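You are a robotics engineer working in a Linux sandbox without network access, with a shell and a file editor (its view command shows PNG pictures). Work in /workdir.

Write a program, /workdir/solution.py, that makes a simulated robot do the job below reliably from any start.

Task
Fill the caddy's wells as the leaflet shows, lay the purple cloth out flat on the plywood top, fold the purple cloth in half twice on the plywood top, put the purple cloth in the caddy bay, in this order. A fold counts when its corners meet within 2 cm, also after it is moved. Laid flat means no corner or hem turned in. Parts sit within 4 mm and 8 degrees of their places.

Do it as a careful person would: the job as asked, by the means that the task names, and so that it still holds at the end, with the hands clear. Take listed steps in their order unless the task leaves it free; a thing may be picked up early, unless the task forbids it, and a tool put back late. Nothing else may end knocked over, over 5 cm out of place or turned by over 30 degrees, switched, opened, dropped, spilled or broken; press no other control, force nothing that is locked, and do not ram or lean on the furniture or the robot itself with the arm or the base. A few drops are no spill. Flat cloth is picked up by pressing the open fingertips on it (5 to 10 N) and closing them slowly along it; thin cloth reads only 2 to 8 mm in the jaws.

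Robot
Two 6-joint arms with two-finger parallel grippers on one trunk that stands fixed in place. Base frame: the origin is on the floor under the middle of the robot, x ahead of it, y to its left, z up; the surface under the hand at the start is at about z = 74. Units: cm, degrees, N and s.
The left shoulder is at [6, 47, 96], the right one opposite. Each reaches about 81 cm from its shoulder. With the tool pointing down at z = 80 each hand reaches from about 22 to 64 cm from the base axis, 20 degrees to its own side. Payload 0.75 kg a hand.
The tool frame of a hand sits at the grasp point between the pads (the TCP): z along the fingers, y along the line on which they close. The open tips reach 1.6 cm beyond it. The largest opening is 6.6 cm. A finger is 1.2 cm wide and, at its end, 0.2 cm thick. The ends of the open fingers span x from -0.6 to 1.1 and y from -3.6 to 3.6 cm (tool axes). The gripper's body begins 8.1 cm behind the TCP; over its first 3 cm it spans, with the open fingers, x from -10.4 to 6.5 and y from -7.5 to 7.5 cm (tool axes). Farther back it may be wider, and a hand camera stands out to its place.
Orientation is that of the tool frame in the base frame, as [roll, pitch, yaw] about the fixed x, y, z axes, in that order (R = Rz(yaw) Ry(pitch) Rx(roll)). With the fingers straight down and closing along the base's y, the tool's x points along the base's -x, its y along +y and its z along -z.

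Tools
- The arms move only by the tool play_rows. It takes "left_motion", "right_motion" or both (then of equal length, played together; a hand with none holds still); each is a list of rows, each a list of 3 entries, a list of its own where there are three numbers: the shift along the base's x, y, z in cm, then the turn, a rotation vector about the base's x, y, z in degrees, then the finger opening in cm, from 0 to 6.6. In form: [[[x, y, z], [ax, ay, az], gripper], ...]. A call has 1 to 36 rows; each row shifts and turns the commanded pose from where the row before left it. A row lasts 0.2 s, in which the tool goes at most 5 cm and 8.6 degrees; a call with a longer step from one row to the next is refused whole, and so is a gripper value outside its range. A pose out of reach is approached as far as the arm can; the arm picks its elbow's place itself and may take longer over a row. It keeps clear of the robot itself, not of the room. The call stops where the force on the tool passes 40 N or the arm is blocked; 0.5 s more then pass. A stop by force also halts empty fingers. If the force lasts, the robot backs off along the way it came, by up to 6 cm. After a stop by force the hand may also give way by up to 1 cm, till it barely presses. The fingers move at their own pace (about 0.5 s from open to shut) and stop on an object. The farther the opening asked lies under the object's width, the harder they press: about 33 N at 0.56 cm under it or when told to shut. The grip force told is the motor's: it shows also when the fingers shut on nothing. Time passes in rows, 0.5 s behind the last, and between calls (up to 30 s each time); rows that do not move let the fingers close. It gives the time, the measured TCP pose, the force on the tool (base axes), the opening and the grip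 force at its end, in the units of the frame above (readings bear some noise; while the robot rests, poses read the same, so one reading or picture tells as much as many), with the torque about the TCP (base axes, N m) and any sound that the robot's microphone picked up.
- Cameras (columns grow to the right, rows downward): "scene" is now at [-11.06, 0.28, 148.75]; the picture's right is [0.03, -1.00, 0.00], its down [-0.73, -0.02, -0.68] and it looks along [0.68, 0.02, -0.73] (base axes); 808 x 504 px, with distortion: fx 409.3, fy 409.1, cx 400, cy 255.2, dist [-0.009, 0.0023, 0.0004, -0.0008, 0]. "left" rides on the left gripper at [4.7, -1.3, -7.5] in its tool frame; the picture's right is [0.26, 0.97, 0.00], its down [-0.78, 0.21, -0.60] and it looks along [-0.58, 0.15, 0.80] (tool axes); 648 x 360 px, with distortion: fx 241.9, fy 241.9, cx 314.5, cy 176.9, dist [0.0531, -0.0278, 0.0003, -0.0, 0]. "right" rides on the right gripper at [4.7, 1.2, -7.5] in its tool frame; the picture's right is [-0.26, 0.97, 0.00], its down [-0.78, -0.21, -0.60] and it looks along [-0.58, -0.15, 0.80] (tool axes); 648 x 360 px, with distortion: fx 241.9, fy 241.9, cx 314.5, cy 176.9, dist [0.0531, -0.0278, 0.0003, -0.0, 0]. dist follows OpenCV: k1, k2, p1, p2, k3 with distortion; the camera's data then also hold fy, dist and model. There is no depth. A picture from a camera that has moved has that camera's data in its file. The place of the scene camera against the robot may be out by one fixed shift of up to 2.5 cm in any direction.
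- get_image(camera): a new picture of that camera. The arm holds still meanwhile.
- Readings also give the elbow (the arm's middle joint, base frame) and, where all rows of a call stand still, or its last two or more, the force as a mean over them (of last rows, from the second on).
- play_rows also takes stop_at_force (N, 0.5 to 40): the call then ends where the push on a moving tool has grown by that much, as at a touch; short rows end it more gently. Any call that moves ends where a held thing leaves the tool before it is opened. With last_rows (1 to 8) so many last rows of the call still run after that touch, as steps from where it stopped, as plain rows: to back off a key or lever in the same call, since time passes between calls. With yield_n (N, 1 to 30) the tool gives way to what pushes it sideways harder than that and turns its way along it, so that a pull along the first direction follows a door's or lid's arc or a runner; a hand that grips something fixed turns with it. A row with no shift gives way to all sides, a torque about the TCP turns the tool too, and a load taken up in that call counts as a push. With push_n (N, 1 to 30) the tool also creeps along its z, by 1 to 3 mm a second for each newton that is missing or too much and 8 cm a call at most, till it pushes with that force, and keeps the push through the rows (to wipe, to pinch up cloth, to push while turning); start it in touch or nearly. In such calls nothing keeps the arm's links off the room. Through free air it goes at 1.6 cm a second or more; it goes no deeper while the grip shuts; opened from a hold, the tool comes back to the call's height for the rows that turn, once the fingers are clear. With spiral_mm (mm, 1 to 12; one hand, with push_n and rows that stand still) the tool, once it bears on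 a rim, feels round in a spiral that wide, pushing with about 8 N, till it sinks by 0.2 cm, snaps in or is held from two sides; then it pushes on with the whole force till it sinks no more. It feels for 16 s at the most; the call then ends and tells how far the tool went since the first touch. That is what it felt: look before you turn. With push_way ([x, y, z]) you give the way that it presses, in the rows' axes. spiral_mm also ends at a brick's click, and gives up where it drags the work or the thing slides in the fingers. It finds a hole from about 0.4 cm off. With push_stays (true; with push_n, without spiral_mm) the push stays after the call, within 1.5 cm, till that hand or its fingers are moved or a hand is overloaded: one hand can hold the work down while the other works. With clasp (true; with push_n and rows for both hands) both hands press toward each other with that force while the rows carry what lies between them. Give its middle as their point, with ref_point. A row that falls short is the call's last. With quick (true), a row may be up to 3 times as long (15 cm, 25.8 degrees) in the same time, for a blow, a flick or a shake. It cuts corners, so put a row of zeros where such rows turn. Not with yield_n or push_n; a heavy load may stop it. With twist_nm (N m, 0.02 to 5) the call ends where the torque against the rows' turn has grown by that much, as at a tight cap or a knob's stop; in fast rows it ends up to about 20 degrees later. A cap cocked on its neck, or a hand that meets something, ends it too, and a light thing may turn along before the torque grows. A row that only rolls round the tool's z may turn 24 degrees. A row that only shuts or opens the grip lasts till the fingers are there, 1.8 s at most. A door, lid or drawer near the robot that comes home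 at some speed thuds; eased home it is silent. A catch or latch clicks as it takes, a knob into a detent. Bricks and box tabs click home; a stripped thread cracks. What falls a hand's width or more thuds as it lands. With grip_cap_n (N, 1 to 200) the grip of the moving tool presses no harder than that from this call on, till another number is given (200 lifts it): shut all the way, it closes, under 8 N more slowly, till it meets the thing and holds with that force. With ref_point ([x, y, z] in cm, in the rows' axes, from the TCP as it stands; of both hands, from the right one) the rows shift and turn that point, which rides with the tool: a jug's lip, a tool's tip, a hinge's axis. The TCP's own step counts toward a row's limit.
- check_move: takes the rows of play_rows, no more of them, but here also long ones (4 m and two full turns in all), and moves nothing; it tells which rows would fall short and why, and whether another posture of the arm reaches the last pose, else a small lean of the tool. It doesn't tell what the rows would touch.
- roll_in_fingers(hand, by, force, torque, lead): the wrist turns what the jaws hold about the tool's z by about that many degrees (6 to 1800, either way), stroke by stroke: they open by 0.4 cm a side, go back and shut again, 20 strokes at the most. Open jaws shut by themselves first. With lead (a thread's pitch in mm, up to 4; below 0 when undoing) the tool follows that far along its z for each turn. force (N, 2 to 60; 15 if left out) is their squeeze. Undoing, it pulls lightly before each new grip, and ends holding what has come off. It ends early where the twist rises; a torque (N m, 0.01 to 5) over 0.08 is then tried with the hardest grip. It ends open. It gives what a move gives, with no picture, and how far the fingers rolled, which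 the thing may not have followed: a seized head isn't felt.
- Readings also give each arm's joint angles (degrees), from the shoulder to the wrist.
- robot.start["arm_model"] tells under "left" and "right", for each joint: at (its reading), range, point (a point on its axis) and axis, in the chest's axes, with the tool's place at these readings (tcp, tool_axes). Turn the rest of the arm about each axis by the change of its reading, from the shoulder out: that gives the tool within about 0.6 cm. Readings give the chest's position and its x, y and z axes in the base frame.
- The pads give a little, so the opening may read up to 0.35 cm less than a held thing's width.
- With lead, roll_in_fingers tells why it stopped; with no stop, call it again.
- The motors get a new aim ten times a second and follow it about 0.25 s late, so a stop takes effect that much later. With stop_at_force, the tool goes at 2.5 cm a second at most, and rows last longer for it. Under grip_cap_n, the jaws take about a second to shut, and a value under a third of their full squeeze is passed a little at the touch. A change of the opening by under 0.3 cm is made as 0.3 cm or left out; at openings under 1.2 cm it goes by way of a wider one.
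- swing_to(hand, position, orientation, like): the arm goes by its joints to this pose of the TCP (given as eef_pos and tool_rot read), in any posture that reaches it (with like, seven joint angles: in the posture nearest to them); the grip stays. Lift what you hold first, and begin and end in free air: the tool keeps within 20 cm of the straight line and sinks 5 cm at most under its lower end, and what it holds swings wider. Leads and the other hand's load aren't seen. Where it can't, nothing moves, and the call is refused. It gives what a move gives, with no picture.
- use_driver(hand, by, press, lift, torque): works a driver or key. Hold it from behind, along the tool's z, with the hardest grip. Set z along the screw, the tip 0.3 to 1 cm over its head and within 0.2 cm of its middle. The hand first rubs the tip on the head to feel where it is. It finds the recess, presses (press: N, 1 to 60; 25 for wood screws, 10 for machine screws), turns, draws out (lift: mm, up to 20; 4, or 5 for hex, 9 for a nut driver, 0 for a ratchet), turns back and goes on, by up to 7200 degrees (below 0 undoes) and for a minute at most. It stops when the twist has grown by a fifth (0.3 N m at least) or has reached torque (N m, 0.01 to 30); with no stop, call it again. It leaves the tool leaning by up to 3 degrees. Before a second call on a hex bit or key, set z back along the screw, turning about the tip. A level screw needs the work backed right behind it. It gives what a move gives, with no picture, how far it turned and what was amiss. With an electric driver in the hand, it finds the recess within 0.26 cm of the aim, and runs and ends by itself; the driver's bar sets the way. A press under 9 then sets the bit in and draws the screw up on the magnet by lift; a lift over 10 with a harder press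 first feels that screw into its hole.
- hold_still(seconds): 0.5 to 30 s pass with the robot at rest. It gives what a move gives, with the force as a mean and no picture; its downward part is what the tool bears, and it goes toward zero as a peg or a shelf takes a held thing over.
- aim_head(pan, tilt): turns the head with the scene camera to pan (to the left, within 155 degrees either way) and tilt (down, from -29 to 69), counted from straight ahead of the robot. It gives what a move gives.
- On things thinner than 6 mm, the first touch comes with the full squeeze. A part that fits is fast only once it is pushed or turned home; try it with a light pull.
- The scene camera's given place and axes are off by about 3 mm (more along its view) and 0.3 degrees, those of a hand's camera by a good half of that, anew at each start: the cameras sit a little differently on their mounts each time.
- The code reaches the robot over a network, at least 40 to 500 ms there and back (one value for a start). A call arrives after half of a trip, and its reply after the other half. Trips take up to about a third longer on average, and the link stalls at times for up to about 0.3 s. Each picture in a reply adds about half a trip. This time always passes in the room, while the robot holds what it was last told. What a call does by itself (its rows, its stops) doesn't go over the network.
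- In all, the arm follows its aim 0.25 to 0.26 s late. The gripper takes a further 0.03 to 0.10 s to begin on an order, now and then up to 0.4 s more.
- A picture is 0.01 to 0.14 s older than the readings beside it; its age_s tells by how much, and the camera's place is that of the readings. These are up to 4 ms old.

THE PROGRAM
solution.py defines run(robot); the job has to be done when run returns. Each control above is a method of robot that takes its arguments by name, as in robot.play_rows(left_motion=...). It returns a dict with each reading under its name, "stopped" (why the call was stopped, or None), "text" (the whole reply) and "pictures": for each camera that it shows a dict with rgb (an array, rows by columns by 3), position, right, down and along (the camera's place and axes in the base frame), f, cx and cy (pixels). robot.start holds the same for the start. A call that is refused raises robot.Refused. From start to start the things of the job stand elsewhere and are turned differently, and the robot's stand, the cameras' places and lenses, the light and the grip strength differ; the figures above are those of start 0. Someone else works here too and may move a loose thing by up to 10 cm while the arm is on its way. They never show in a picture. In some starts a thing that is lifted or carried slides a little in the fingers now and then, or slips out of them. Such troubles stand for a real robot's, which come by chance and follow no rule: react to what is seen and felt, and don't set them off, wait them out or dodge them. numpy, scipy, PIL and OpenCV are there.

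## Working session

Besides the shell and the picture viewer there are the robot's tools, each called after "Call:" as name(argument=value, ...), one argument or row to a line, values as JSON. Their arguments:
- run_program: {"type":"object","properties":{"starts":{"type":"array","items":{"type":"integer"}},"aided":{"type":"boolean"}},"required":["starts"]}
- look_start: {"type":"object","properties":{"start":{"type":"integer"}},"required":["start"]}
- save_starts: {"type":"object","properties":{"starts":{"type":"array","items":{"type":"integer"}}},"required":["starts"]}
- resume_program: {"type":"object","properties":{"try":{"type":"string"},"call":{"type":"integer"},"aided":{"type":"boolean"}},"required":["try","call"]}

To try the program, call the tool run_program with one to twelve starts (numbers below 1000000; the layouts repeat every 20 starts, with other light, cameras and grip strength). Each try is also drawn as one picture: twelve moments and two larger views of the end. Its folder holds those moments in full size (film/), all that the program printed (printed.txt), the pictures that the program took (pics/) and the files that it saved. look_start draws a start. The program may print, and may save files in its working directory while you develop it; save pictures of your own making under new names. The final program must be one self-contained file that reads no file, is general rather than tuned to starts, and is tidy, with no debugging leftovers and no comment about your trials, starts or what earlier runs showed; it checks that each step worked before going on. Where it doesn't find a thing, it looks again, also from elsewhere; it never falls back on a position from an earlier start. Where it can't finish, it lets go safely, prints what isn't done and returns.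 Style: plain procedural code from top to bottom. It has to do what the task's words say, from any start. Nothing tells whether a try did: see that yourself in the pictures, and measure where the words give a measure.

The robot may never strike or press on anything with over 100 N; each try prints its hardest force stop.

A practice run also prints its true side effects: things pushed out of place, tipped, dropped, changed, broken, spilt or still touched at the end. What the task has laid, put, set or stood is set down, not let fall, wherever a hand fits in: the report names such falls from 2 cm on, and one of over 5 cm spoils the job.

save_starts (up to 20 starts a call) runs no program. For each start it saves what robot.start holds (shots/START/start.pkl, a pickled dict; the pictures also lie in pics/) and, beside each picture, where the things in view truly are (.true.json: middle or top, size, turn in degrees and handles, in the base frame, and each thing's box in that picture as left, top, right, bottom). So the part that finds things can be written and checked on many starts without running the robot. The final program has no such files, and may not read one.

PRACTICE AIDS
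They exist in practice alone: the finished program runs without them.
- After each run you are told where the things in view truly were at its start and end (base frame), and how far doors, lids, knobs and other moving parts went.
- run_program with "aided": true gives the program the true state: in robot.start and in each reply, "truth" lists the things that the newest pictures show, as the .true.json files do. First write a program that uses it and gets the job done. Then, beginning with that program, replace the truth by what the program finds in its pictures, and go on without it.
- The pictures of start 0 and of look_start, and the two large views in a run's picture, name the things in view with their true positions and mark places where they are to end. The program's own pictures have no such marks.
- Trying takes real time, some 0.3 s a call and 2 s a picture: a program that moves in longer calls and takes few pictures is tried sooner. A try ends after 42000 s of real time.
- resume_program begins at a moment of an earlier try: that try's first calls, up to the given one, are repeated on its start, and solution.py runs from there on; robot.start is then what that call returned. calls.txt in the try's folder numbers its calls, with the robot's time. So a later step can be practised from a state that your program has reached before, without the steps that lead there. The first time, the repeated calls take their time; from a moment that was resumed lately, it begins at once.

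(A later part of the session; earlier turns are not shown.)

```bash
cd /workdir && cat src/main.py src/flatten.py
```

```text
# ------------------------------------------------------------ the whole job


def measures(box, least, most):
    note("measures", box and box[2])
    return box is not None and np.all(box[2] > least) and np.all(box[2] < most)


def fold_twice(job, middle, yaw):
    """Fold the flat cloth in half and, if its layers have come out even, once more. Gives its box then, or None."""
    _gaps(job, "flat")  # DEV
    strip = box_on_top(job) if fold_once(job, middle, yaw) else None
    _gaps(job, "fold1")  # DEV
    if strip: note('STRIP', box_from_above(job, strip)[0])  # DEV
    box = fold_again(job, strip) if measures(strip, (13.3, 28.3), (15.7, 30.9)) else None
    box = box and measured_box(job, box)[0]
    _gaps(job, "fold2")  # DEV
    return box


def fold_and_stow(job):
    """Lay the cloth flat, fold it and put it in the bay, beginning anew where a step goes wrong. Gives what isn't done."""
    undone, box = "the cloth is not laid flat, folded and put in the bay", None
    for _ in range(6):
        park(job, "left")
        track_caddy(job, scene_look(job))
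        quarters = 0
        if not measures(box, 12.5, 17.5):
            flat = lay_flat(job, folding_place(job))
            note("FLAT", flat)
            if flat is None:
                break
            undone, box, quarters = "the cloth is not folded and put in the bay", fold_twice(job, *flat), 2
        if measures(box, 12.5, 17.5):
            if put_in_bay(job, box, quarters):
                if not settle_in_bay(job, box[2]):
                    return "the folded cloth doesn't lie well in the bay"
                return None if measures(box, 13.3, 16.3) else "the corners of the cloth in the bay may not meet"
            undone, box = "the folded cloth is not in the bay", box_on_top(job)
    return undone


def do_job(job):
    """Gives what isn't done, or None."""
    move_together(job, {hand: [(PARK[hand], tool_rot(0))] for hand in HANDS}, step=4.8, turn=8)
    if not find_caddy(job):
        return "nothing is done, for the caddy wasn't found"
    if job["robot"].truth: _shift(job)  # DEV
    for hand in HANDS:
        if not any(calibrate(job, hand) for _ in range(2)):
            return f"nothing is done, for the {hand} hand couldn't see the caddy"
        park(job, hand)
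    if job["v"]["skip"]: job["seated"] = set(PARTS)  # DEV
    if not fill_wells(job):
        return "the cloth is untouched, and these parts are not in their wells: " + ", ".join(sorted(set(PARTS) - job["seated"]))
    park(job, "right")
    return fold_and_stow(job)


def run(robot):
    robot = _Spy(robot)  # DEV
    job = new_job(robot)
    job["v"] = _variant(job)  # DEV
    try:
        undone = do_job(job)
        for hand in HANDS:
            park(job, hand)
    except robot.Refused as refusal:
        undone = f"the job was broken off, for a move was refused ({refusal})"
    print("Not done: " + undone if undone else "Done.")
    note("END", undone); _gaps(job, "end")


# ------------------------------------------------- laying the cloth out flat

# Drawn along the top, the cloth rolls off the flaps that lie under its trailing side by this share of the way.
UNROLLING = 0.38
HOLD_INSET, ROOM_SIZE = 2.5, (100, 130)
ROOM_CORNER = np.array([0.0, -30.0])
CORNER_REACH, BLUNTEST, CURL_OPENING, FARTHEST_PUSH = 20.9, 0.9, 3.0, 61.5


def as_complex(points):
    return np.asarray(points, float) @ [1, 1j]


def room_maps(job, keep_in_view=True):
    """Over a grid of the top: by how much each place is out of bounds for the cloth, and for the fingers that draw it."""
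    points = lattice(range(ROOM_SIZE[0]), range(ROOM_SIZE[1]), [0]) + at_height(ROOM_CORNER, job["table"])
    hidden = 0 if keep_in_view else job["top"][:, 0].min() + 2.5 - near_edge(job)
    edge, leaflet = inside_top(job, points + [hidden, 0, 0]), leaflet_distance(job, points)
    caddy = box_distance(caddy_local(job, points)[:, :2], -np.array(CADDY_HALF), CADDY_HALF)
    reach = np.linalg.norm((points - SHOULDER["left"])[:, :2], axis=1)
    parts = box_distance(caddy_local(job, points)[:, :2], (BAY_END, -CADDY_HALF[1]), CADDY_HALF)
    for_cloth = np.max([0.5 - edge, 1.5 - caddy, 2.5 - leaflet], 0)
    for_fingers = np.max([4.5 - edge, 4 - caddy, 7 - parts, 7 - leaflet, reach - 65, 25 - reach, NEAREST_X - points[:, 0]], 0)
    return [np.maximum(excess, 0).reshape(ROOM_SIZE) for excess in (for_cloth, for_fingers)]


def excess_at(room, places):
    x, y = places.real - ROOM_CORNER[0] + 0.5, places.imag - ROOM_CORNER[1] + 0.5
    return room[np.clip(x.astype(int), 0, ROOM_SIZE[0] - 1), np.clip(y.astype(int), 0, ROOM_SIZE[1] - 1)]


def holds_on(outline):
    """Places near the cloth's rim for a finger, and for every fifth degree sixteen of them that would push little cloth ahead."""
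    places = outline - HOLD_INSET * normals_of(outline, 8)
    places = np.vstack([places[::3]] + [tip["xy"] + direction(tip["inward"]) * HOLD_INSET / math.sin(math.radians(max(tip["angle"], 50) / 2))
                                        for tip in tips_of(outline) for _ in range(3)])
    places = places[depths_in(outline, places) > HOLD_INSET - 0.5]
    ways = np.array([direction(way) for way in range(0, 360, 5)])
    ahead = depths_in(outline[::4], (places[:, None] + 7.5 * ways).reshape(-1, 2)).reshape(-1, len(ways))
    pushed = ndimage.maximum_filter1d(ahead, 17, mode="wrap")
    table = []
    for way, excess in zip(ways, pushed.T):
        fit = np.flatnonzero(excess <= max(0, excess.min()))
        fit = fit[np.argsort(places[fit] @ turned(way, 90))]
        table.append(fit[np.linspace(0, len(fit) - 1, 16).round().astype(int)])
    return places, np.array(table)


def cloth_model(job, outline, was_flat, within=1.2):
    """The cloth as the planner sees it: rim points with their normals and what they lack, and holds, all from its middle.

    The robot's platform hides the near strip of the top; a cloth that was flat is taken to be so there."""
    seen = (outline[:, 0] > PLATFORM[1][0] + 6) | (inside_top(job, outline) > 1.2)
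    squares = squares_for(outline, seen)
    lacks = np.array([ndimage.uniform_filter1d(lacks_of(outline, *square), 3, mode="wrap") for square in squares])
    lack = np.where(lacks.max(0) > np.where(seen, within, 12 if was_flat else 2), lacks.max(0), 0)
    if not lack.any():
        corners = box_corners(*squares[0], (CLOTH_SIDE, CLOTH_SIDE))
        outline = np.linspace(corners, np.roll(corners, -1, 0), 120, endpoint=False, axis=1).reshape(-1, 2)
        lack, lacks = np.zeros(len(outline)), np.zeros((1, len(outline)))
    middle = middle_of(outline)
    rank = 10 * lack + np.linalg.norm(outline - middle, axis=1)
    picks = [group[np.argmax(rank[group])] for group in np.array_split(np.arange(len(outline)), 30)]
    places, table = holds_on(outline)
    rim, normal, holds = as_complex(outline[picks] - middle), as_complex(normals_of(outline)[picks]), as_complex(places - middle)
    under = (rim - holds[:, None]) / normal
    over_flap = np.abs(under - np.clip(under.real, 0, lacks[0, picks])) < 1.8
    pinned = (over_flap & (lacks[0, picks] > 2)) @ ((normal[:, None] / normal).real > 0.7)
    return {"middle": as_complex(middle), "square": squares[0], "lacks": lack, "rim": rim, "normal": normal, "lack": lack[picks],
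            "holds": holds, "table": table, "beside": np.argmin(np.abs(under), 1), "unrolling": UNROLLING * np.where(pinned, 0.3, 1),
            "spread": 11.5 * (area_of(outline) / CLOTH_SIDE ** 2) ** 0.25}


def tried_slides(cloth, rooms, goal, period, plans):
    """The cost of each plan of three slides (heading against the cloth, choice of hold, length), and each slide's ends and spin."""
    count = len(plans)
    middle, spin = np.full(count, cloth["middle"]), np.ones(count, complex)
    opened, cost, ends = np.zeros((count, len(cloth["rim"]))), np.zeros(count), []
    wanted = np.where(cloth["lack"] > 0, 1.2 * cloth["lack"] + 1.2, 0)
    for weight, (way, choice, length) in zip((1, 1, 2), plans.transpose(1, 2, 0)):
        index = cloth["table"][np.round(way / 5).astype(int) % 72, np.clip(choice * 16, 0, 15).astype(int)]
        length = np.where(length > 2, length, 0)
        rim = cloth["rim"] + cloth["normal"] * np.minimum(opened, cloth["lack"])
        hold = cloth["holds"][index] + (rim - cloth["rim"])[np.arange(count), cloth["beside"][index]]
        pull, start = spin * np.exp(1j * np.radians(way)), middle + spin * hold
        off, first, travel = np.angle(spin * hold / pull), spin, 0
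        for share in (1 / 3, 2 / 3, 1):
            before, facing = middle[:, None] + spin[:, None] * rim, spin[:, None] * cloth["normal"]
            swung = 2 * np.arctan(np.tan(off / 2) * np.exp(-share * length * np.abs(hold) / (np.abs(hold) ** 2 + cloth["spread"] ** 2)))
            finger, spin = start + pull * length * share, first * np.exp(1j * (swung - off))
            middle = finger - spin * hold
            after = middle[:, None] + spin[:, None] * rim
            travel = travel - ((after - before) * facing.conj()).real
            outside = excess_at(rooms[0], after).max(1)
            cost += 0.15 * outside + 0.15 * outside ** 2 + 10 * (length > 0) * excess_at(rooms[1], finger)
        opened += cloth["unrolling"][index] * np.maximum(travel - 3, 0)
        left = np.sqrt(np.maximum(wanted - opened, 0)).sum(1)
        astray = (np.abs(middle + spin * (as_complex(cloth["square"][0]) - cloth["middle"]) - as_complex(goal[0]))
                  + 0.3 * np.abs(wrap(cloth["square"][1] + np.degrees(np.angle(spin)) - goal[1], period)))
        stretched = np.maximum(np.abs(finger - as_complex(SHOULDER["left"][:2])) - FARTHEST_PUSH, 0)
        cost += (length > 0) * (0.5 + 0.02 * length + 10 * excess_at(rooms[1], start) + 10 * stretched)
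        cost += weight * (left + 0.02 * astray) if wanted.any() else astray * (0.1 if weight == 1 else 1.0)
        ends.append(np.c_[start, finger, spin])
    return cost + 1000 * (plans[:, 0, 2] <= 2), ends


def best_slide(job, cloth, goal, period=90):
    """Start, end and spin of the first slide of the best plan, which is bred from random ones."""
    rooms, chance = room_maps(job, cloth["lacks"].any()), np.random.default_rng(int(10 * job["time"]))
    plans = chance.random((15000, 3, 3)) * [360, 1, 40] - [0, 0, 4]
    plans[::2, 2, 2] = plans[::4, 1, 2] = 0
    for width in (1.0, 1.0, 0.7, 0.7, 0.5, 0.3, 0.2, 0.1):
        parents = plans[np.argsort(tried_slides(cloth, rooms, goal, period, plans)[0])[:int(30 + 400 * width)]]
        plans = parents[chance.integers(len(parents), size=5000)]
        plans += chance.normal(size=plans.shape) * [20, 0.25, 5] * width * (chance.random((5000, 3, 1)) < 0.7)
        fresh = chance.random((5000, 3)) < 0.15 * width
        plans[fresh] = chance.random((fresh.sum(), 3)) * [360, 1, 40] - [0, 0, 4]
        plans = np.vstack([parents, plans])
    cost, ends = tried_slides(cloth, rooms, goal, period, plans)
    job["plan"] = [e[np.argmin(cost)] for e in ends]  # DEV
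    note("plan", cost.min(), [e.round(0).tolist() for e in job["plan"]])
    start, end, spin = ends[0][np.argmin(cost)]
    return np.array([start.real, start.imag]), np.array([end.real, end.imag]), np.angle(spin, deg=True)


def closer_tip(job, tip):
    """The tip of the cloth as the left hand's camera sees it; None if there is none near its place."""
    rot = pinch_rot(job, "left", tip["xy"], tip["inward"], range(0, 360, 30))[1]
    outline, seen, _ = close_outline(job, "left", tip["xy"], 21, rot)
    tips = [(np.linalg.norm(near["xy"] - tip["xy"]) + abs(wrap(near["inward"] - tip["inward"])) / 20 + near["angle"] / 50, near)
            for near in (tips_of(outline, 3, 150) if seen.any() else []) if seen[near["index"]]]
    cost, near = min(tips, key=lambda choice: choice[0], default=(np.inf, None))
    note("closer", cost, near and near["xy"] - tip["xy"])
    return near if cost < 12 else None


def pinch_tip(job, tip):
    """Pinch the cloth just inside a tip, wider and farther in each time. Gives the hand's orientation if it holds, else None."""
    inward = direction(tip["inward"])
    cost, rot = pinch_rot(job, "left", tip["xy"] + 3 * inward, tip["inward"], range(0, 360, 15))
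    for opening in (4.6, 5.6, FULL_OPEN) if cost < 90 else ():
        pose = tip_pose(job, tip["xy"] + inward * (opening / 2 + 0.6), 0, rot)
        move(job, "left", [raised(pose, 4), raised(pose, 0.2)], opening, step=3)
        if gather(job, ["left"], 6):
            return rot
        move(job, "left", [raised(pose, 3)])
    move(job, "left", [raised(aimed_pose(job, "left"), 6)], FULL_OPEN)
    return None


def hang_and_lay(job, tip):
    """Lift the cloth by a tip till it hangs free, and draw it out on the top with its flaps underneath. Gives where the tip was left."""
    tip = closer_tip(job, tip)
    rot = None if tip is None else pinch_tip(job, tip)
    if rot is None:
        return None
    azimuth = wrap(180 + heading(-rot[:, 0]) - tip["inward"])
    way = direction(0 if abs(azimuth) <= 90 else 180)
    laying = tool_rot(wrap(azimuth, 180))
    middle = np.array([np.clip(job["top"][:, 0].min() + 24, 47, 53), job["top"][:, 1].max() - 15])
    path = [reaching_pose(job, "left", fingertips(job, "left")[:2], 16, rot)]
    path += [reaching_pose(job, "left", middle + way * far, height, laying) for far, height in ((-23.5, 39), (-4.5, 21), (14.5, 3), (17.5, 1))]
    note("lay", way, middle, [round(joint_margin(joints_at(job, "left", *p))) for p in path])
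    held = carry(job, {"left": path}, step=4.2)
    let_go(job, ["left"], way, 3.5)
    return middle + 17.5 * way if held else None


def best_tip(job, outline, last, aside):
    """The tip to lift the cloth by: sharp, within reach, and far from where it was last held or else from its middle.

    With aside, it is the one farthest from the cloth's longest chord instead."""
    anchor = middle_of(outline) - 3 if last is None else last
    room, tips = room_maps(job)[1], tips_of(outline, bluntest=175)
    first = outline[np.argmax(np.linalg.norm(outline - middle_of(outline), axis=1))]
    across = turned(unit(outline[np.argmax(np.linalg.norm(outline - first, axis=1))] - first), 90)
    return max(tips, key=lambda tip: (2 * abs((tip["xy"] - first) @ across) if aside else np.linalg.norm(tip["xy"] - anchor))
               - tip["angle"] / 20 - 3 * excess_at(room, as_complex([tip["xy"] + 3 * direction(tip["inward"])]))[0])


def tuck_of(outline, cloth, aim):
    """Of the stretches of the rim that are turned in, the one that faces most nearly toward aim: its heading, middle and width."""
    normals, ways, lacks = as_complex(normals_of(outline)), np.arange(0, 360, 3), cloth["lacks"]
    shares = np.exp(-(wrap(np.angle(normals, deg=True) - ways[:, None]) / 15) ** 2) * lacks ** 2
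    weights = shares.sum(1)
    peaks = np.flatnonzero((weights == ndimage.maximum_filter1d(weights, 15, mode="wrap")) & (weights > 0.4 * weights.max()))
    share = shares[peaks[np.argmin(np.abs(wrap(ways[peaks] - aim)))]]
    facing, middle = np.angle(share @ normals, deg=True), middle_of(outline)
    far = np.average(outline - middle, 0, share) @ direction(facing)
    return facing, middle + far * direction(facing), lacks[share > 0.2 * share.max()].max()


def corner_of(outline, cloth, aim):
    """Of the corners of the cloth's square, the one that points most nearly toward aim: its heading, place and no width."""
    middle, yaw = cloth["square"]
    facing = aim + wrap(yaw + 45 - aim, 90)
    return facing, middle + CORNER_REACH * direction(facing), 0.0


def bring_to_edge(job, outline, part_of, aim):
    """Slide the cloth till the part of its rim that now faces toward aim faces the top's left edge from near by.

    Gives that part's heading, place and width, and the outline; or None."""
    x = max(near_edge(job) + 23, 45)
    goal = np.array([x, left_edge(job, x) - 5])
    for _ in range(10):
        cloth = cloth_model(job, outline, False, 0.8)
        if part_of is tuck_of and not cloth["lack"].any():
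            break
        aim, place, width = part_of(outline, cloth, aim)
        note("tuck", aim, place, width, "goal", goal)
        if abs(wrap(aim - 90)) < 22 and np.linalg.norm(place - goal) < 6.5:
            return aim, place, width, outline
        start, end, spin = best_slide(job, dict(cloth, lack=0 * cloth["lack"], square=(place, aim)), (goal, 90), 360)
        slide(job, start, end)
        aim, outline = aim + spin, look_at_cloth(job)
        if outline is None:
            break
        _see(job, area_of(outline) / 900, 0, -1)  # DEV
    return None


def open_over_edge(job, outline, aim):
    """Push a tucked stretch of the rim over the top's left edge, let it drop open there, and draw the cloth back."""
    brought = bring_to_edge(job, outline, tuck_of, aim)
    if brought is not None:
        aim, place, width, outline = brought
        start = place - direction(aim) * (np.clip(width, 2, 7) + 6.1)
        end = np.array([place[0], left_edge(job, place[0]) - 2.3])
        shove(job, start, aim - 90, wrap(90 - aim), end, np.clip(width - 1, 4, 6))
        opposite = end - [0, np.max((start - outline) @ direction(aim)) - 4]
        slide(job, opposite, opposite - [0, 20])


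def corner_view(job, corner, azimuths):
    """The handiest pose from which the left hand's camera sees a corner aslant, looking along one of these azimuths; or None."""
    views = []
    for azimuth in azimuths:
        for distance, tilt in ((23, 22), (29, 22), (35, 22), (29, 32)):
            pose = viewing_pose(job, "left", at_height(corner, job["table"]), distance, tool_rot(azimuth, tilt))
            q = joints_at(job, "left", *pose)
            if joint_margin(q) > 2 and q[2] < 143 and clearance(job, pose[0] + hand_points(FULL_OPEN) @ pose[1].T).min() > 2.5:
                views.append((distance + 0.3 * tilt + 0.05 * np.abs(q - job["left"]["q"]).max(), pose))
    return min(views, key=lambda view: view[0], default=(0, None))[1]


def meeting_of_hems(points, corner, inward):
    """Where the two hems meet, of which these points show the straight parts, and the direction into the cloth there; or None."""
    for width in (2.5, 0.8):
        starts, ways = [], []
        for along in (inward - 45, inward + 45):
            local = turned(points - corner, -along)
            local = local[(np.abs(local[:, 1]) < width) & (local[:, 0] > 4.3) & (local[:, 0] < 13)]
            if len(local) < 10:
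                return None
            middle = local.mean(0)
            slope = (local[:, 0] - middle[0]) @ local[:, 1] / (np.sum((local[:, 0] - middle[0]) ** 2) + 10)
            starts.append(corner + turned(middle, along))
            ways.append(turned(unit([1, slope]), along))
        corner = starts[0] + ways[0] * np.linalg.solve(np.c_[ways[0], -ways[1]], starts[1] - starts[0])[0]
        inward = heading(ways[0] + ways[1])
    return corner, inward


def look_at_corner(job, corner, inward, turns):
    """Look at a corner, turned by one of these angles from its inward direction.

    Gives where its hems meet, the direction inward, how far the tip falls short of there, and the picture; or None."""
    pose = corner_view(job, corner + 2 * direction(inward), inward + np.array(turns))
    if pose is None:
        return None
    cross_to(job, "left", pose, FULL_OPEN, rest=2)
    resync(job, ["left"])
    outline, seen, cam = outline_in_hand(job, "left")
    met = meeting_of_hems(outline[seen], corner, inward)
    if met is None:
        return None
    gaps = np.linalg.norm(outline - met[0], axis=1)
    note("corner", met[0], met[1], "short", gaps.min(), "view", wrap(heading(-pose[1][:, 0]) - inward), seen[np.argmin(gaps)]); _corner_truth(job, met[0])
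    return (*met, gaps.min(), cam) if seen[np.argmin(gaps)] else None


def corner_faults(job, square, passed, bluntest):
    """Look at the corners from outside or from the side, where a raised tip falls short like one that is turned in.

    Gives the heading of the first such corner, or None; and the headings of those that have passed, now or before."""
    middle, yaw = square
    facings = sorted(yaw + 45 + 90 * np.arange(4), key=lambda facing: abs(wrap(facing - 90)))
    passed = [facing for facing in facings if any(abs(wrap(facing - old)) < 45 for old in passed)]
    for facing in facings:
        corner = middle + CORNER_REACH * direction(facing)
        on_top = min(corner[0] - near_edge(job), inside_top(job, corner)) > -2
        sight = look_at_corner(job, corner, facing + 180, range(-90, 91, 15)) if on_top and facing not in passed else None
        if sight and sight[2] > bluntest:
            return facing, passed
        passed += [facing] * bool(sight)
    return None, passed


def curl_down(job, x, edge):
    """Draw the corner that hangs over the top's edge back with one fingertip, while the other bends it down along the top's side."""
    rot = rot_x(-18) @ tool_rot(0)
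    poses = [(np.array([x, edge + out, job["table"] + high]) - rot @ (TIP + [0, CURL_OPENING / 2, 0]), rot)
             for out, high in ((-2.5, 6), (-2, 1), (1, 0.3), (1, -0.7))]
    cross_to(job, "left", poses[0], CURL_OPENING, rest=2)
    resync(job, ["left"])
    move(job, "left", poses[1:2], step=2)
    arrive(job, {"left": poses[2]}, 0.25, 2, step=1)
    move(job, "left", poses[3:], step=0.5)
    stroke(job, ["left"], 6, CURL_OPENING, [0, -1.0, 0])
    _curling(job, edge)  # DEV
    stroke(job, ["left"], 6, FULL_OPEN, rot[:, 1] * (CURL_OPENING - FULL_OPEN) / 2 - [0, 0.7, 0])
    _curling(job, edge)  # DEV
    pose = aimed_pose(job, "left")
    move(job, "left", [(pose[0] + [0, 1, 2], rot), raised(pose, 8)], rest=2)
    resync(job, ["left"])


def dress_corner(job, outline, aim):
    """Take the crease out of the corner that points toward aim by bending it back over the top's left edge. Gives whether it got there."""
    brought = bring_to_edge(job, outline, corner_of, aim)
    sight = brought and look_at_corner(job, brought[1], brought[0] + 180, (180, 165, 195))
    if sight:
        corner, inward, _, cam = sight
        edge = edge_in_hand(job, cam, corner[0], 3)
        end = np.array([corner[0], edge - 2.3])
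        shove(job, corner + 9.3 * direction(inward), wrap(inward + 90), wrap(-90 - inward), end, 2.3)
        curl_down(job, corner[0], edge)
        opposite = end - [0, 2 * CORNER_REACH - 11]
        slide(job, opposite, opposite - [0, 12])
    return brought is not None


def only_corners_lack(outline, cloth):
    corners = box_corners(*cloth["square"], (CLOTH_SIDE, CLOTH_SIDE))
    lacking = outline[cloth["lacks"] > 0] if cloth["lacks"].any() else corners
    return cloth["lacks"].max() < 3.5 and np.linalg.norm(lacking[:, None] - corners, axis=2).min(1).max() < 8


def lay_flat(job, goal):
    """Open the cloth out and bring it to where it can be folded. Gives its middle and yaw there, or None."""
    least, idle, lays, last, lack, cures, dressings, passed, leeway = np.inf, 0, 0, None, np.inf, 0, 0, [], 9
    for _ in range(70):
        if job["time"] > DEV_LIMIT: return None  # DEV
        outline = look_at_cloth(job)
        if outline is None:
            return None
        share = area_of(outline) / CLOTH_SIDE ** 2
        span = 2 * cv2.minEnclosingCircle(outline.astype(np.float32))[1]
        _see(job, share, span, idle)  # DEV
        stuck = idle >= (2 if share < 0.55 else 3 if share < 0.76 else 7)
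        if stuck or share < 0.28 or (0 <= lays < 3 and share < 0.55 and span < 37):
            last = hang_and_lay(job, best_tip(job, outline, last, stuck and share < 0.6))
            least, idle, lays, lack, cures, passed = np.inf, 0, max(lays, 0) + 1, np.inf, 0, []
            continue
        cloth = cloth_model(job, outline, lack == 0, 1.6 if lack == 0 else min(1.1 + 0.12 * cures, 1.35))
        if lack == 0 and cloth["lack"].any():
            passed = []
        if dressings < 6 and only_corners_lack(outline, cloth):
            facing, passed = corner_faults(job, cloth["square"], passed, BLUNTEST + 0.1 * dressings)
            note("FAULT", facing, passed)
            if facing is not None:
                passed = [old + 90 - facing for old in passed] * dress_corner(job, outline, facing)
                least, idle, lack, dressings = np.inf, 0, np.inf, dressings + 1
                continue
            if len(passed) == 4:
                cloth = cloth_model(job, outline, True, 1.8)
        lack = np.sqrt(cloth["lack"]).sum()
        note("lack", lack, cloth["lack"].max(), cloth["square"])
        if lack == 0:
            note("place", cloth["square"][0] - goal[0], cloth["square"][1], place_cost(job, *cloth["square"]), goal[2], leeway)
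            if place_cost(job, *cloth["square"]) < goal[2] + leeway:
                return cloth["square"]
            leeway = min(leeway + 2, 25)
        idle = 0 if lack < (0.88 if share > 0.6 else 0.94) * least or lack == 0 else idle + 1
        least, lays, last = min(least, lack), -1, None
        if idle >= (1 if cures else 2) and share > 0.76 and cloth["lack"].max() < (10.5 if share > 0.82 else 6.5):
            open_over_edge(job, outline, -90 if cures else 90)
            cures, passed = cures + 1, []
        else:
            start, end, spin = best_slide(job, cloth, goal)
            slide(job, start, end)
            passed = [old + spin for old in passed if lack == 0]
    return None
```

```bash
cd /workdir && cat src/touch.py src/fold.py
```

```text
# ------------------------------------------------------ touching the cloth

THINNEST_HOLD, NEAREST_X, SHOVE_OPENING = 0.08, 27.0, 4.0
DOWNWARD = [0, 0, -1]


def fingertips(job, hand):
    pos, rot = tool_pose(job, hand)
    return pos + rot @ TIP


def holds_cloth(job, hands):
    return all(job[hand]["opening"] > THINNEST_HOLD for hand in hands)


def tip_pose(job, xy, height, rot):
    """The pose with the fingertips' lower edge at this height over the top."""
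    return at_height(xy, job["table"] + height + 0.5 * abs(rot[2, 0])) - rot @ TIP, rot


def reaching_pose(job, hand, xy, height, rot):
    """The same, with the tool leaning to or from the shoulder as far as the arm's reach demands."""
    axis = np.cross(at_height(unit(xy - SHOULDER[hand][:2]), 0), UP)
    best = (-np.inf,)
    for lean in sorted(range(-30, 88, 3), key=abs):
        pose = tip_pose(job, xy, height, rot_vec(axis * lean) @ rot)
        best = max(best, (joint_margin(joints_at(job, hand, *pose)), pose), key=lambda choice: choice[0])
        if best[0] > 1:
            break
    return best[1]


def awkwardness(job, hand, pose, opening):
    """Grows as a pose on the top gets near the joints' bounds, or the hand near anything but the cloth."""
    q = joints_at(job, hand, *pose)
    if joint_margin(q) < -2:
        return 200 - joint_margin(q)
    points = pose[0] + hand_points(opening) @ pose[1].T
    body = points[-len(BODY_POINTS):]
    room = min(clearance(job, points).min(), caddy_distance(job, points).min(),
               np.maximum(body[:, 2] - job["table"], -inside_top(job, body)).min() - 1)
    return (0.03 * abs(q[5]) + 15 * max(0, 0.5 - joint_margin(q)) + 60 * max(0, 0.8 - room)
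            + 4 * max(0, PLATFORM[1][0] - points[:, 0].min()))


def pinch_rot(job, hand, xy, azimuth, swings=(0,)):
    """The cost and the orientation of the best pinch at xy; it raises a ridge along azimuth, or one of the swings from it."""
    best = (np.inf,)
    for cost, swing, tilt in sorted((0.6 * abs(wrap(swing, 180)) + 0.5 * abs(tilt), swing, tilt)
                                    for swing in swings for tilt in range(-32, 41, 4)):
        if cost < best[0]:
            rot = tool_rot(azimuth + swing, tilt)
            best = min(best, (cost + awkwardness(job, hand, tip_pose(job, xy, 0, rot), FULL_OPEN), rot), key=lambda choice: choice[0])
    return best


def touch_down(job, poses, opening, tolerance):
    """Lower the open fingertips to just over these poses, again and again until they are true along their line of closing."""
    move_together(job, {hand: [raised(backed(pose, 2), 3)] for hand, pose in poses.items()}, dict.fromkeys(poses, opening), rest=1)
    aims = dict(poses)
    for _ in range(4):
        move_together(job, {hand: [raised(pose, 2), raised(pose, 0.6)] for hand, pose in aims.items()}, step=1.5, rest=2)
        misses = {hand: tool_pose(job, hand)[0] - pose[0] for hand, pose in poses.items()}
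        note("touch", [miss.round(2).tolist() for miss in misses.values()])
        if all(abs(misses[hand] @ pose[1][:, 1]) < tolerance and np.linalg.norm(misses[hand][:2]) < 4 * tolerance for hand, pose in poses.items()):
            break
        aims = {hand: (pos - 0.8 * misses[hand] * [1, 1, 0], rot) for hand, (pos, rot) in aims.items()}


def stroke(job, hands, force, goal, drift=(0, 0, 0)):
    """Press the fingertips on the cloth and open or close them slowly along it, while the hand goes on by drift. Gives why it stopped early, or None."""
    opening = job[hands[0]]["grip"]
    grips = np.linspace(opening, goal, 2 + int(abs(opening - goal)))[1:]
    rows = [(np.array(drift) / len(grips), np.zeros(3), grip) for grip in grips]
    return play_together(job, dict.fromkeys(hands, still_rows(opening, 1 + force // 2) + rows + still_rows(goal, 1)),
                         push_n=force, push_way=DOWNWARD, grip_cap_n=200)


def lift_off(job, poses):
    """A press leaves the hands told to be deeper than they are: raise them to these poses till that has run out."""
    for _ in range(4):
        move_together(job, {hand: [pose] for hand, pose in poses.items()}, step=2.5, rest=2)
        low = max(pose[0][2] - tool_pose(job, hand)[0][2] for hand, pose in poses.items())
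        note("lifted", [(tool_pose(job, hand)[0] - pose[0]).round(1).tolist() for hand, pose in poses.items()])
        resync(job, poses)
        if low < 0.7:
            break


def gather(job, hands, force):
    """Pinch up the cloth between the open fingertips. Gives whether they hold it."""
    if stroke(job, hands, force, 0.0):
        play_together(job, dict.fromkeys(hands, still_rows(0, 2)))
    note("gathered", [(fingertips(job, h).round(2).tolist(), job[h]["opening"], job[h]["force"].tolist()) for h in hands])
    return holds_cloth(job, hands)


def carry(job, paths, **options):
    """Move hands that hold the cloth, going on where only a part of it has slid out. Gives whether they still hold it."""
    for _ in range(4):
        if not move_together(job, paths, **options) or not holds_cloth(job, paths):
            break
        hand = next(iter(paths))
        places = np.array([pos for pos, _ in paths[hand]])
        far = np.linalg.norm(places - tool_pose(job, hand)[0], axis=1)
        near = int(np.argmin(far))
        passed = near + 1 < len(far) and far[near + 1] < np.linalg.norm(places[near + 1] - places[near])
        paths = {hand: path[near + passed:] for hand, path in paths.items()}
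    note("carried", [(fingertips(job, h).round(1).tolist(), job[h]["opening"]) for h in paths])
    return holds_cloth(job, paths)


def let_go(job, hands, way, opening):
    """Open the fingers a little and draw them off the cloth, upward and along way."""
    play_together(job, {hand: still_rows(opening, 2) for hand in hands})
    poses = {hand: aimed_pose(job, hand) for hand in hands}
    paths = {hand: [reaching_pose(job, hand, (pos + rot @ TIP)[:2] + way * far, (pos + rot @ TIP)[2] - job["table"] + high, rot)
                    for far, high in ((0.5, 2.2), (1.5, 5), (1.5, 10))] for hand, (pos, rot) in poses.items()}
    if move_together(job, paths, step=2.5):
        move_together(job, {hand: path[-1:] for hand, path in paths.items()}, step=2.5)


def slide(job, start, end, hand="left", height=0.1):
    """Press a hand's shut fingers on the cloth at start, where it is this high, and draw it along to end."""
    places = np.linspace(start, end, 4)
    paths = [[reaching_pose(job, hand, xy, height, tool_rot(azimuth)) for xy in places] for azimuth in range(-120, 121, 30)]
    path = min(paths, key=lambda poses: sum(awkwardness(job, hand, pose, 0) for pose in poses))
    cross_to(job, hand, reaching_pose(job, hand, start, height + 7, path[0][1]), 0)
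    move(job, hand, [raised(path[0], 2.5), path[0]], step=2.5)
    move(job, hand, [path[0]] * 2 + path, step=2.8, rest=1, push_n=6, push_way=DOWNWARD)
    note("slid", fingertips(job, hand) - at_height(end, job["table"]))
    pos, rot = aimed_pose(job, hand)
    move(job, hand, [reaching_pose(job, hand, (pos + rot @ TIP)[:2], height + higher, rot) for higher in (3, 9)])


def shove(job, start, yaw, swing, end, back=0.0):
    """Press the left hand's open fingertips on the cloth at start, turn it by swing and push it to end, and then back by so much."""
    azimuths = [yaw + 90 + flip + np.linspace(0, swing, 2 + int(abs(swing) / 40)) for flip in (0, -180)]
    paths = [[tip_pose(job, start, 0.3, tool_rot(azimuth)) for azimuth in turn] + [tip_pose(job, end, 0.3, tool_rot(turn[-1]))]
             for turn in azimuths]
    path = min(paths, key=lambda poses: sum(awkwardness(job, "left", pose, SHOVE_OPENING) for pose in poses))
    pressing = {"step": 2.2, "turn": 8.3, "rest": 2, "push_n": 12, "push_way": DOWNWARD}
    cross_to(job, "left", raised(path[0], 6), SHOVE_OPENING)
    move(job, "left", [raised(path[0], 2.5), path[0]], step=2.5, rest=1)
    goal = fingertips(job, "left")[:2] + end - start
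    move(job, "left", [path[0]] * 3 + path, **pressing)
    short = at_height(goal - fingertips(job, "left")[:2], 0)
    if abs(short[1]) > 0.2:
        pos, rot = aimed_pose(job, "left")
        move(job, "left", [(pos + short, rot)], **pressing)
    note("shoved", short, goal - fingertips(job, "left")[:2], vec_rot(tool_pose(job, "left")[1] @ path[-1][1].T))
    if back:
        _flaps(job, "over", ["left"], 0, True)  # DEV
        pos, rot = aimed_pose(job, "left")
        move(job, "left", [(pos - [0, back, 0], rot)], **pressing)
    pose = aimed_pose(job, "left")
    move(job, "left", [raised(pose, 3), raised(pose, 9)], rest=2)
    resync(job, ["left"])


# --------------------------------------------------------- folding the cloth

# A cloth pinched on its line of symmetry hangs folded in half, and stays so when it is drawn out along the top.
HALF = CLOTH_SIDE / 2
SIDES = {"left": 1, "right": -1}
# The way of the fingertips in such a lay: how far short of its end, and how high.
LAYING = ((23.5, 16.6), (22.5, 14.3), (13, 11.6), (8, 7.6), (3.2, 3.5), (1.2, 1.9), (0, 0.9))
# A narrow pinch raises a single sharp ridge. A pressing hand tips forward, so the pinch is set a little beyond the middle.
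PINCH_OPENING, PINCH_LEAD = 4.1, 0.15


def hem_pinches(job, middle, yaw):
    """For each hand the cost and the orientation of a pinch at the middle of the hem on its side."""
    return {hand: pinch_rot(job, hand, middle + direction(yaw + 90) * side * (HALF - 1.5), yaw + 90, (0, -8, 8, -16))
            for hand, side in SIDES.items()}


def place_cost(job, middle, yaw):
    corners = np.c_[box_corners(middle, yaw, (CLOTH_SIDE, CLOTH_SIDE)), [job["table"]] * 4]
    hem = np.linspace(corners[2], corners[3], 12)
    return (sum(cost for cost, _ in hem_pinches(job, middle, yaw).values()) + 0.3 * abs(yaw)
            + 3 * max(0, near_edge(job) - corners[:, 0].min()) ** 2 + 0.5 * max(0, job["top"][:, 0].min() + 1 - corners[:, 0].min())
            + 20 * max(0, 1 - caddy_distance(job, hem).min()))


def folding_place(job):
    """The middle and yaw at which the flat cloth is best reached by both hands, with a little room for error, and its cost."""
    first = np.array([near_edge(job) - 1, caddy_point(job["caddy"], 0, CADDY_HALF[1], 0)[1]]) + HALF
    costs = {(x, y): place_cost(job, first + (x, y), 0) for x in range(-1, 11) for y in range(1, 8)}
    spots = [(np.mean([costs[x + dx, y + dy] for dx in (-1, 0, 1) for dy in (-1, 0, 1)]), x, y) for x in range(10) for y in range(2, 7)]
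    _, x, y = min(spots)
    return first + (x, y), 0.0, costs[x, y]


def edge_along(points, axis, expected, across, span):
    """Where on an axis an edge lies, read within span of a place across it, from the points nearest to that; nan if it isn't seen."""
    off = np.abs(points[:, 1 - axis] - across)
    near = np.flatnonzero((np.abs(points[:, axis] - expected) < 2.0) & (off < span))
    return np.median(points[near[np.argsort(off[near])[:32]], axis]) if len(near) >= 8 else np.nan


def hem_middle(job, hand, middle, yaw, rot):
    """The place for this hand's pinch, between the near and the far hem as its own camera sees them; None if it doesn't."""
    side = SIDES[hand]
    outline, seen, _ = close_outline(job, hand, middle + direction(yaw + 90) * (1.5 + side * 11.5), 28, rot)
    points = turned(outline[seen] - middle, -yaw)
    near, far = (edge_along(points, 0, end * (HALF - 0.3), side * 12, 16) for end in (-1, 1))
    hems = np.array([edge_along(points, 1, side * HALF, end * 6, 6) for end in (-1, 1)])
    note("hem", hand, near, far, hems, "width", far - near)
    if not (np.isfinite(far - near) and np.isfinite(hems).any()):
        return None
    return middle + turned([(near + far) / 2 + PINCH_LEAD, np.nanmean(hems) - side * (1.2 + 1.2 * abs(rot[2, 0]))], yaw)


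def pinch_hems(job, middle, yaw, rots):
    """Pinch the middles of the left and the right hem. Gives the two places, or None."""
    spots = {hand: hem_middle(job, hand, middle, yaw, rots[hand]) for hand in ("right", "left")}
    if any(spot is None for spot in spots.values()):
        return None
    _spots(job, spots)  # DEV
    empty, places = list(HANDS), {}
    for force in (10, 16):
        touch_down(job, {hand: tip_pose(job, spots[hand], 0, rots[hand]) for hand in empty}, PINCH_OPENING, 0.12)
        gather(job, empty, force)
        _flaps(job, "gathered 1", HANDS, yaw)  # DEV
        places |= {hand: (spots[hand] + fingertips(job, hand)[:2]) / 2 for hand in empty}
        lift_off(job, {hand: tip_pose(job, places[hand], 1.5, rots[hand]) for hand in empty})
        _flaps(job, "tent 1", HANDS, yaw)  # DEV
        empty = [hand for hand in HANDS if not holds_cloth(job, [hand])]
        if not empty:
            return places
    let_go(job, HANDS, np.zeros(2), FULL_OPEN)
    return None


def fold_once(job, middle, yaw):
    """Fold the flat cloth in half with both hands. Gives whether they held it to the end."""
    rots = {hand: rot for hand, (_, rot) in hem_pinches(job, middle, yaw).items()}
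    park(job, "left")
    spots = pinch_hems(job, middle, yaw, rots)
    held = spots is not None
    if held:
        line = spots["left"] - spots["right"]
        centre, half = (spots["left"] + spots["right"]) / 2, np.linalg.norm(line) / 2 + 0.15
        end = np.array([max(NEAREST_X + 1.5 + abs(rots["right"][2, 0]), near_edge(job) + 1.5), centre[1] + 1])
        stops = [(centre, heading(line), LAYING[0][1])] + [(end + [short, 0], 90, height) for short, height in LAYING]
        paths = {hand: [reaching_pose(job, hand, xy + side * half * direction(along), height, rot_z(along - heading(line)) @ rots[hand])
                        for xy, along, height in stops] for hand, side in SIDES.items()}
        held = carry(job, {hand: path[:3] for hand, path in paths.items()}, step=2.8, rest=1)
        _flaps(job, "hang 1", HANDS, 0)  # DEV
        held = held and carry(job, {hand: path[3:] for hand, path in paths.items()}, step=2.2, rest=1)
        _flaps(job, "laid 1", HANDS, 0)  # DEV
        let_go(job, HANDS, 0.8 * direction(180), 2.0)
    park(job, "right")
    return held
```

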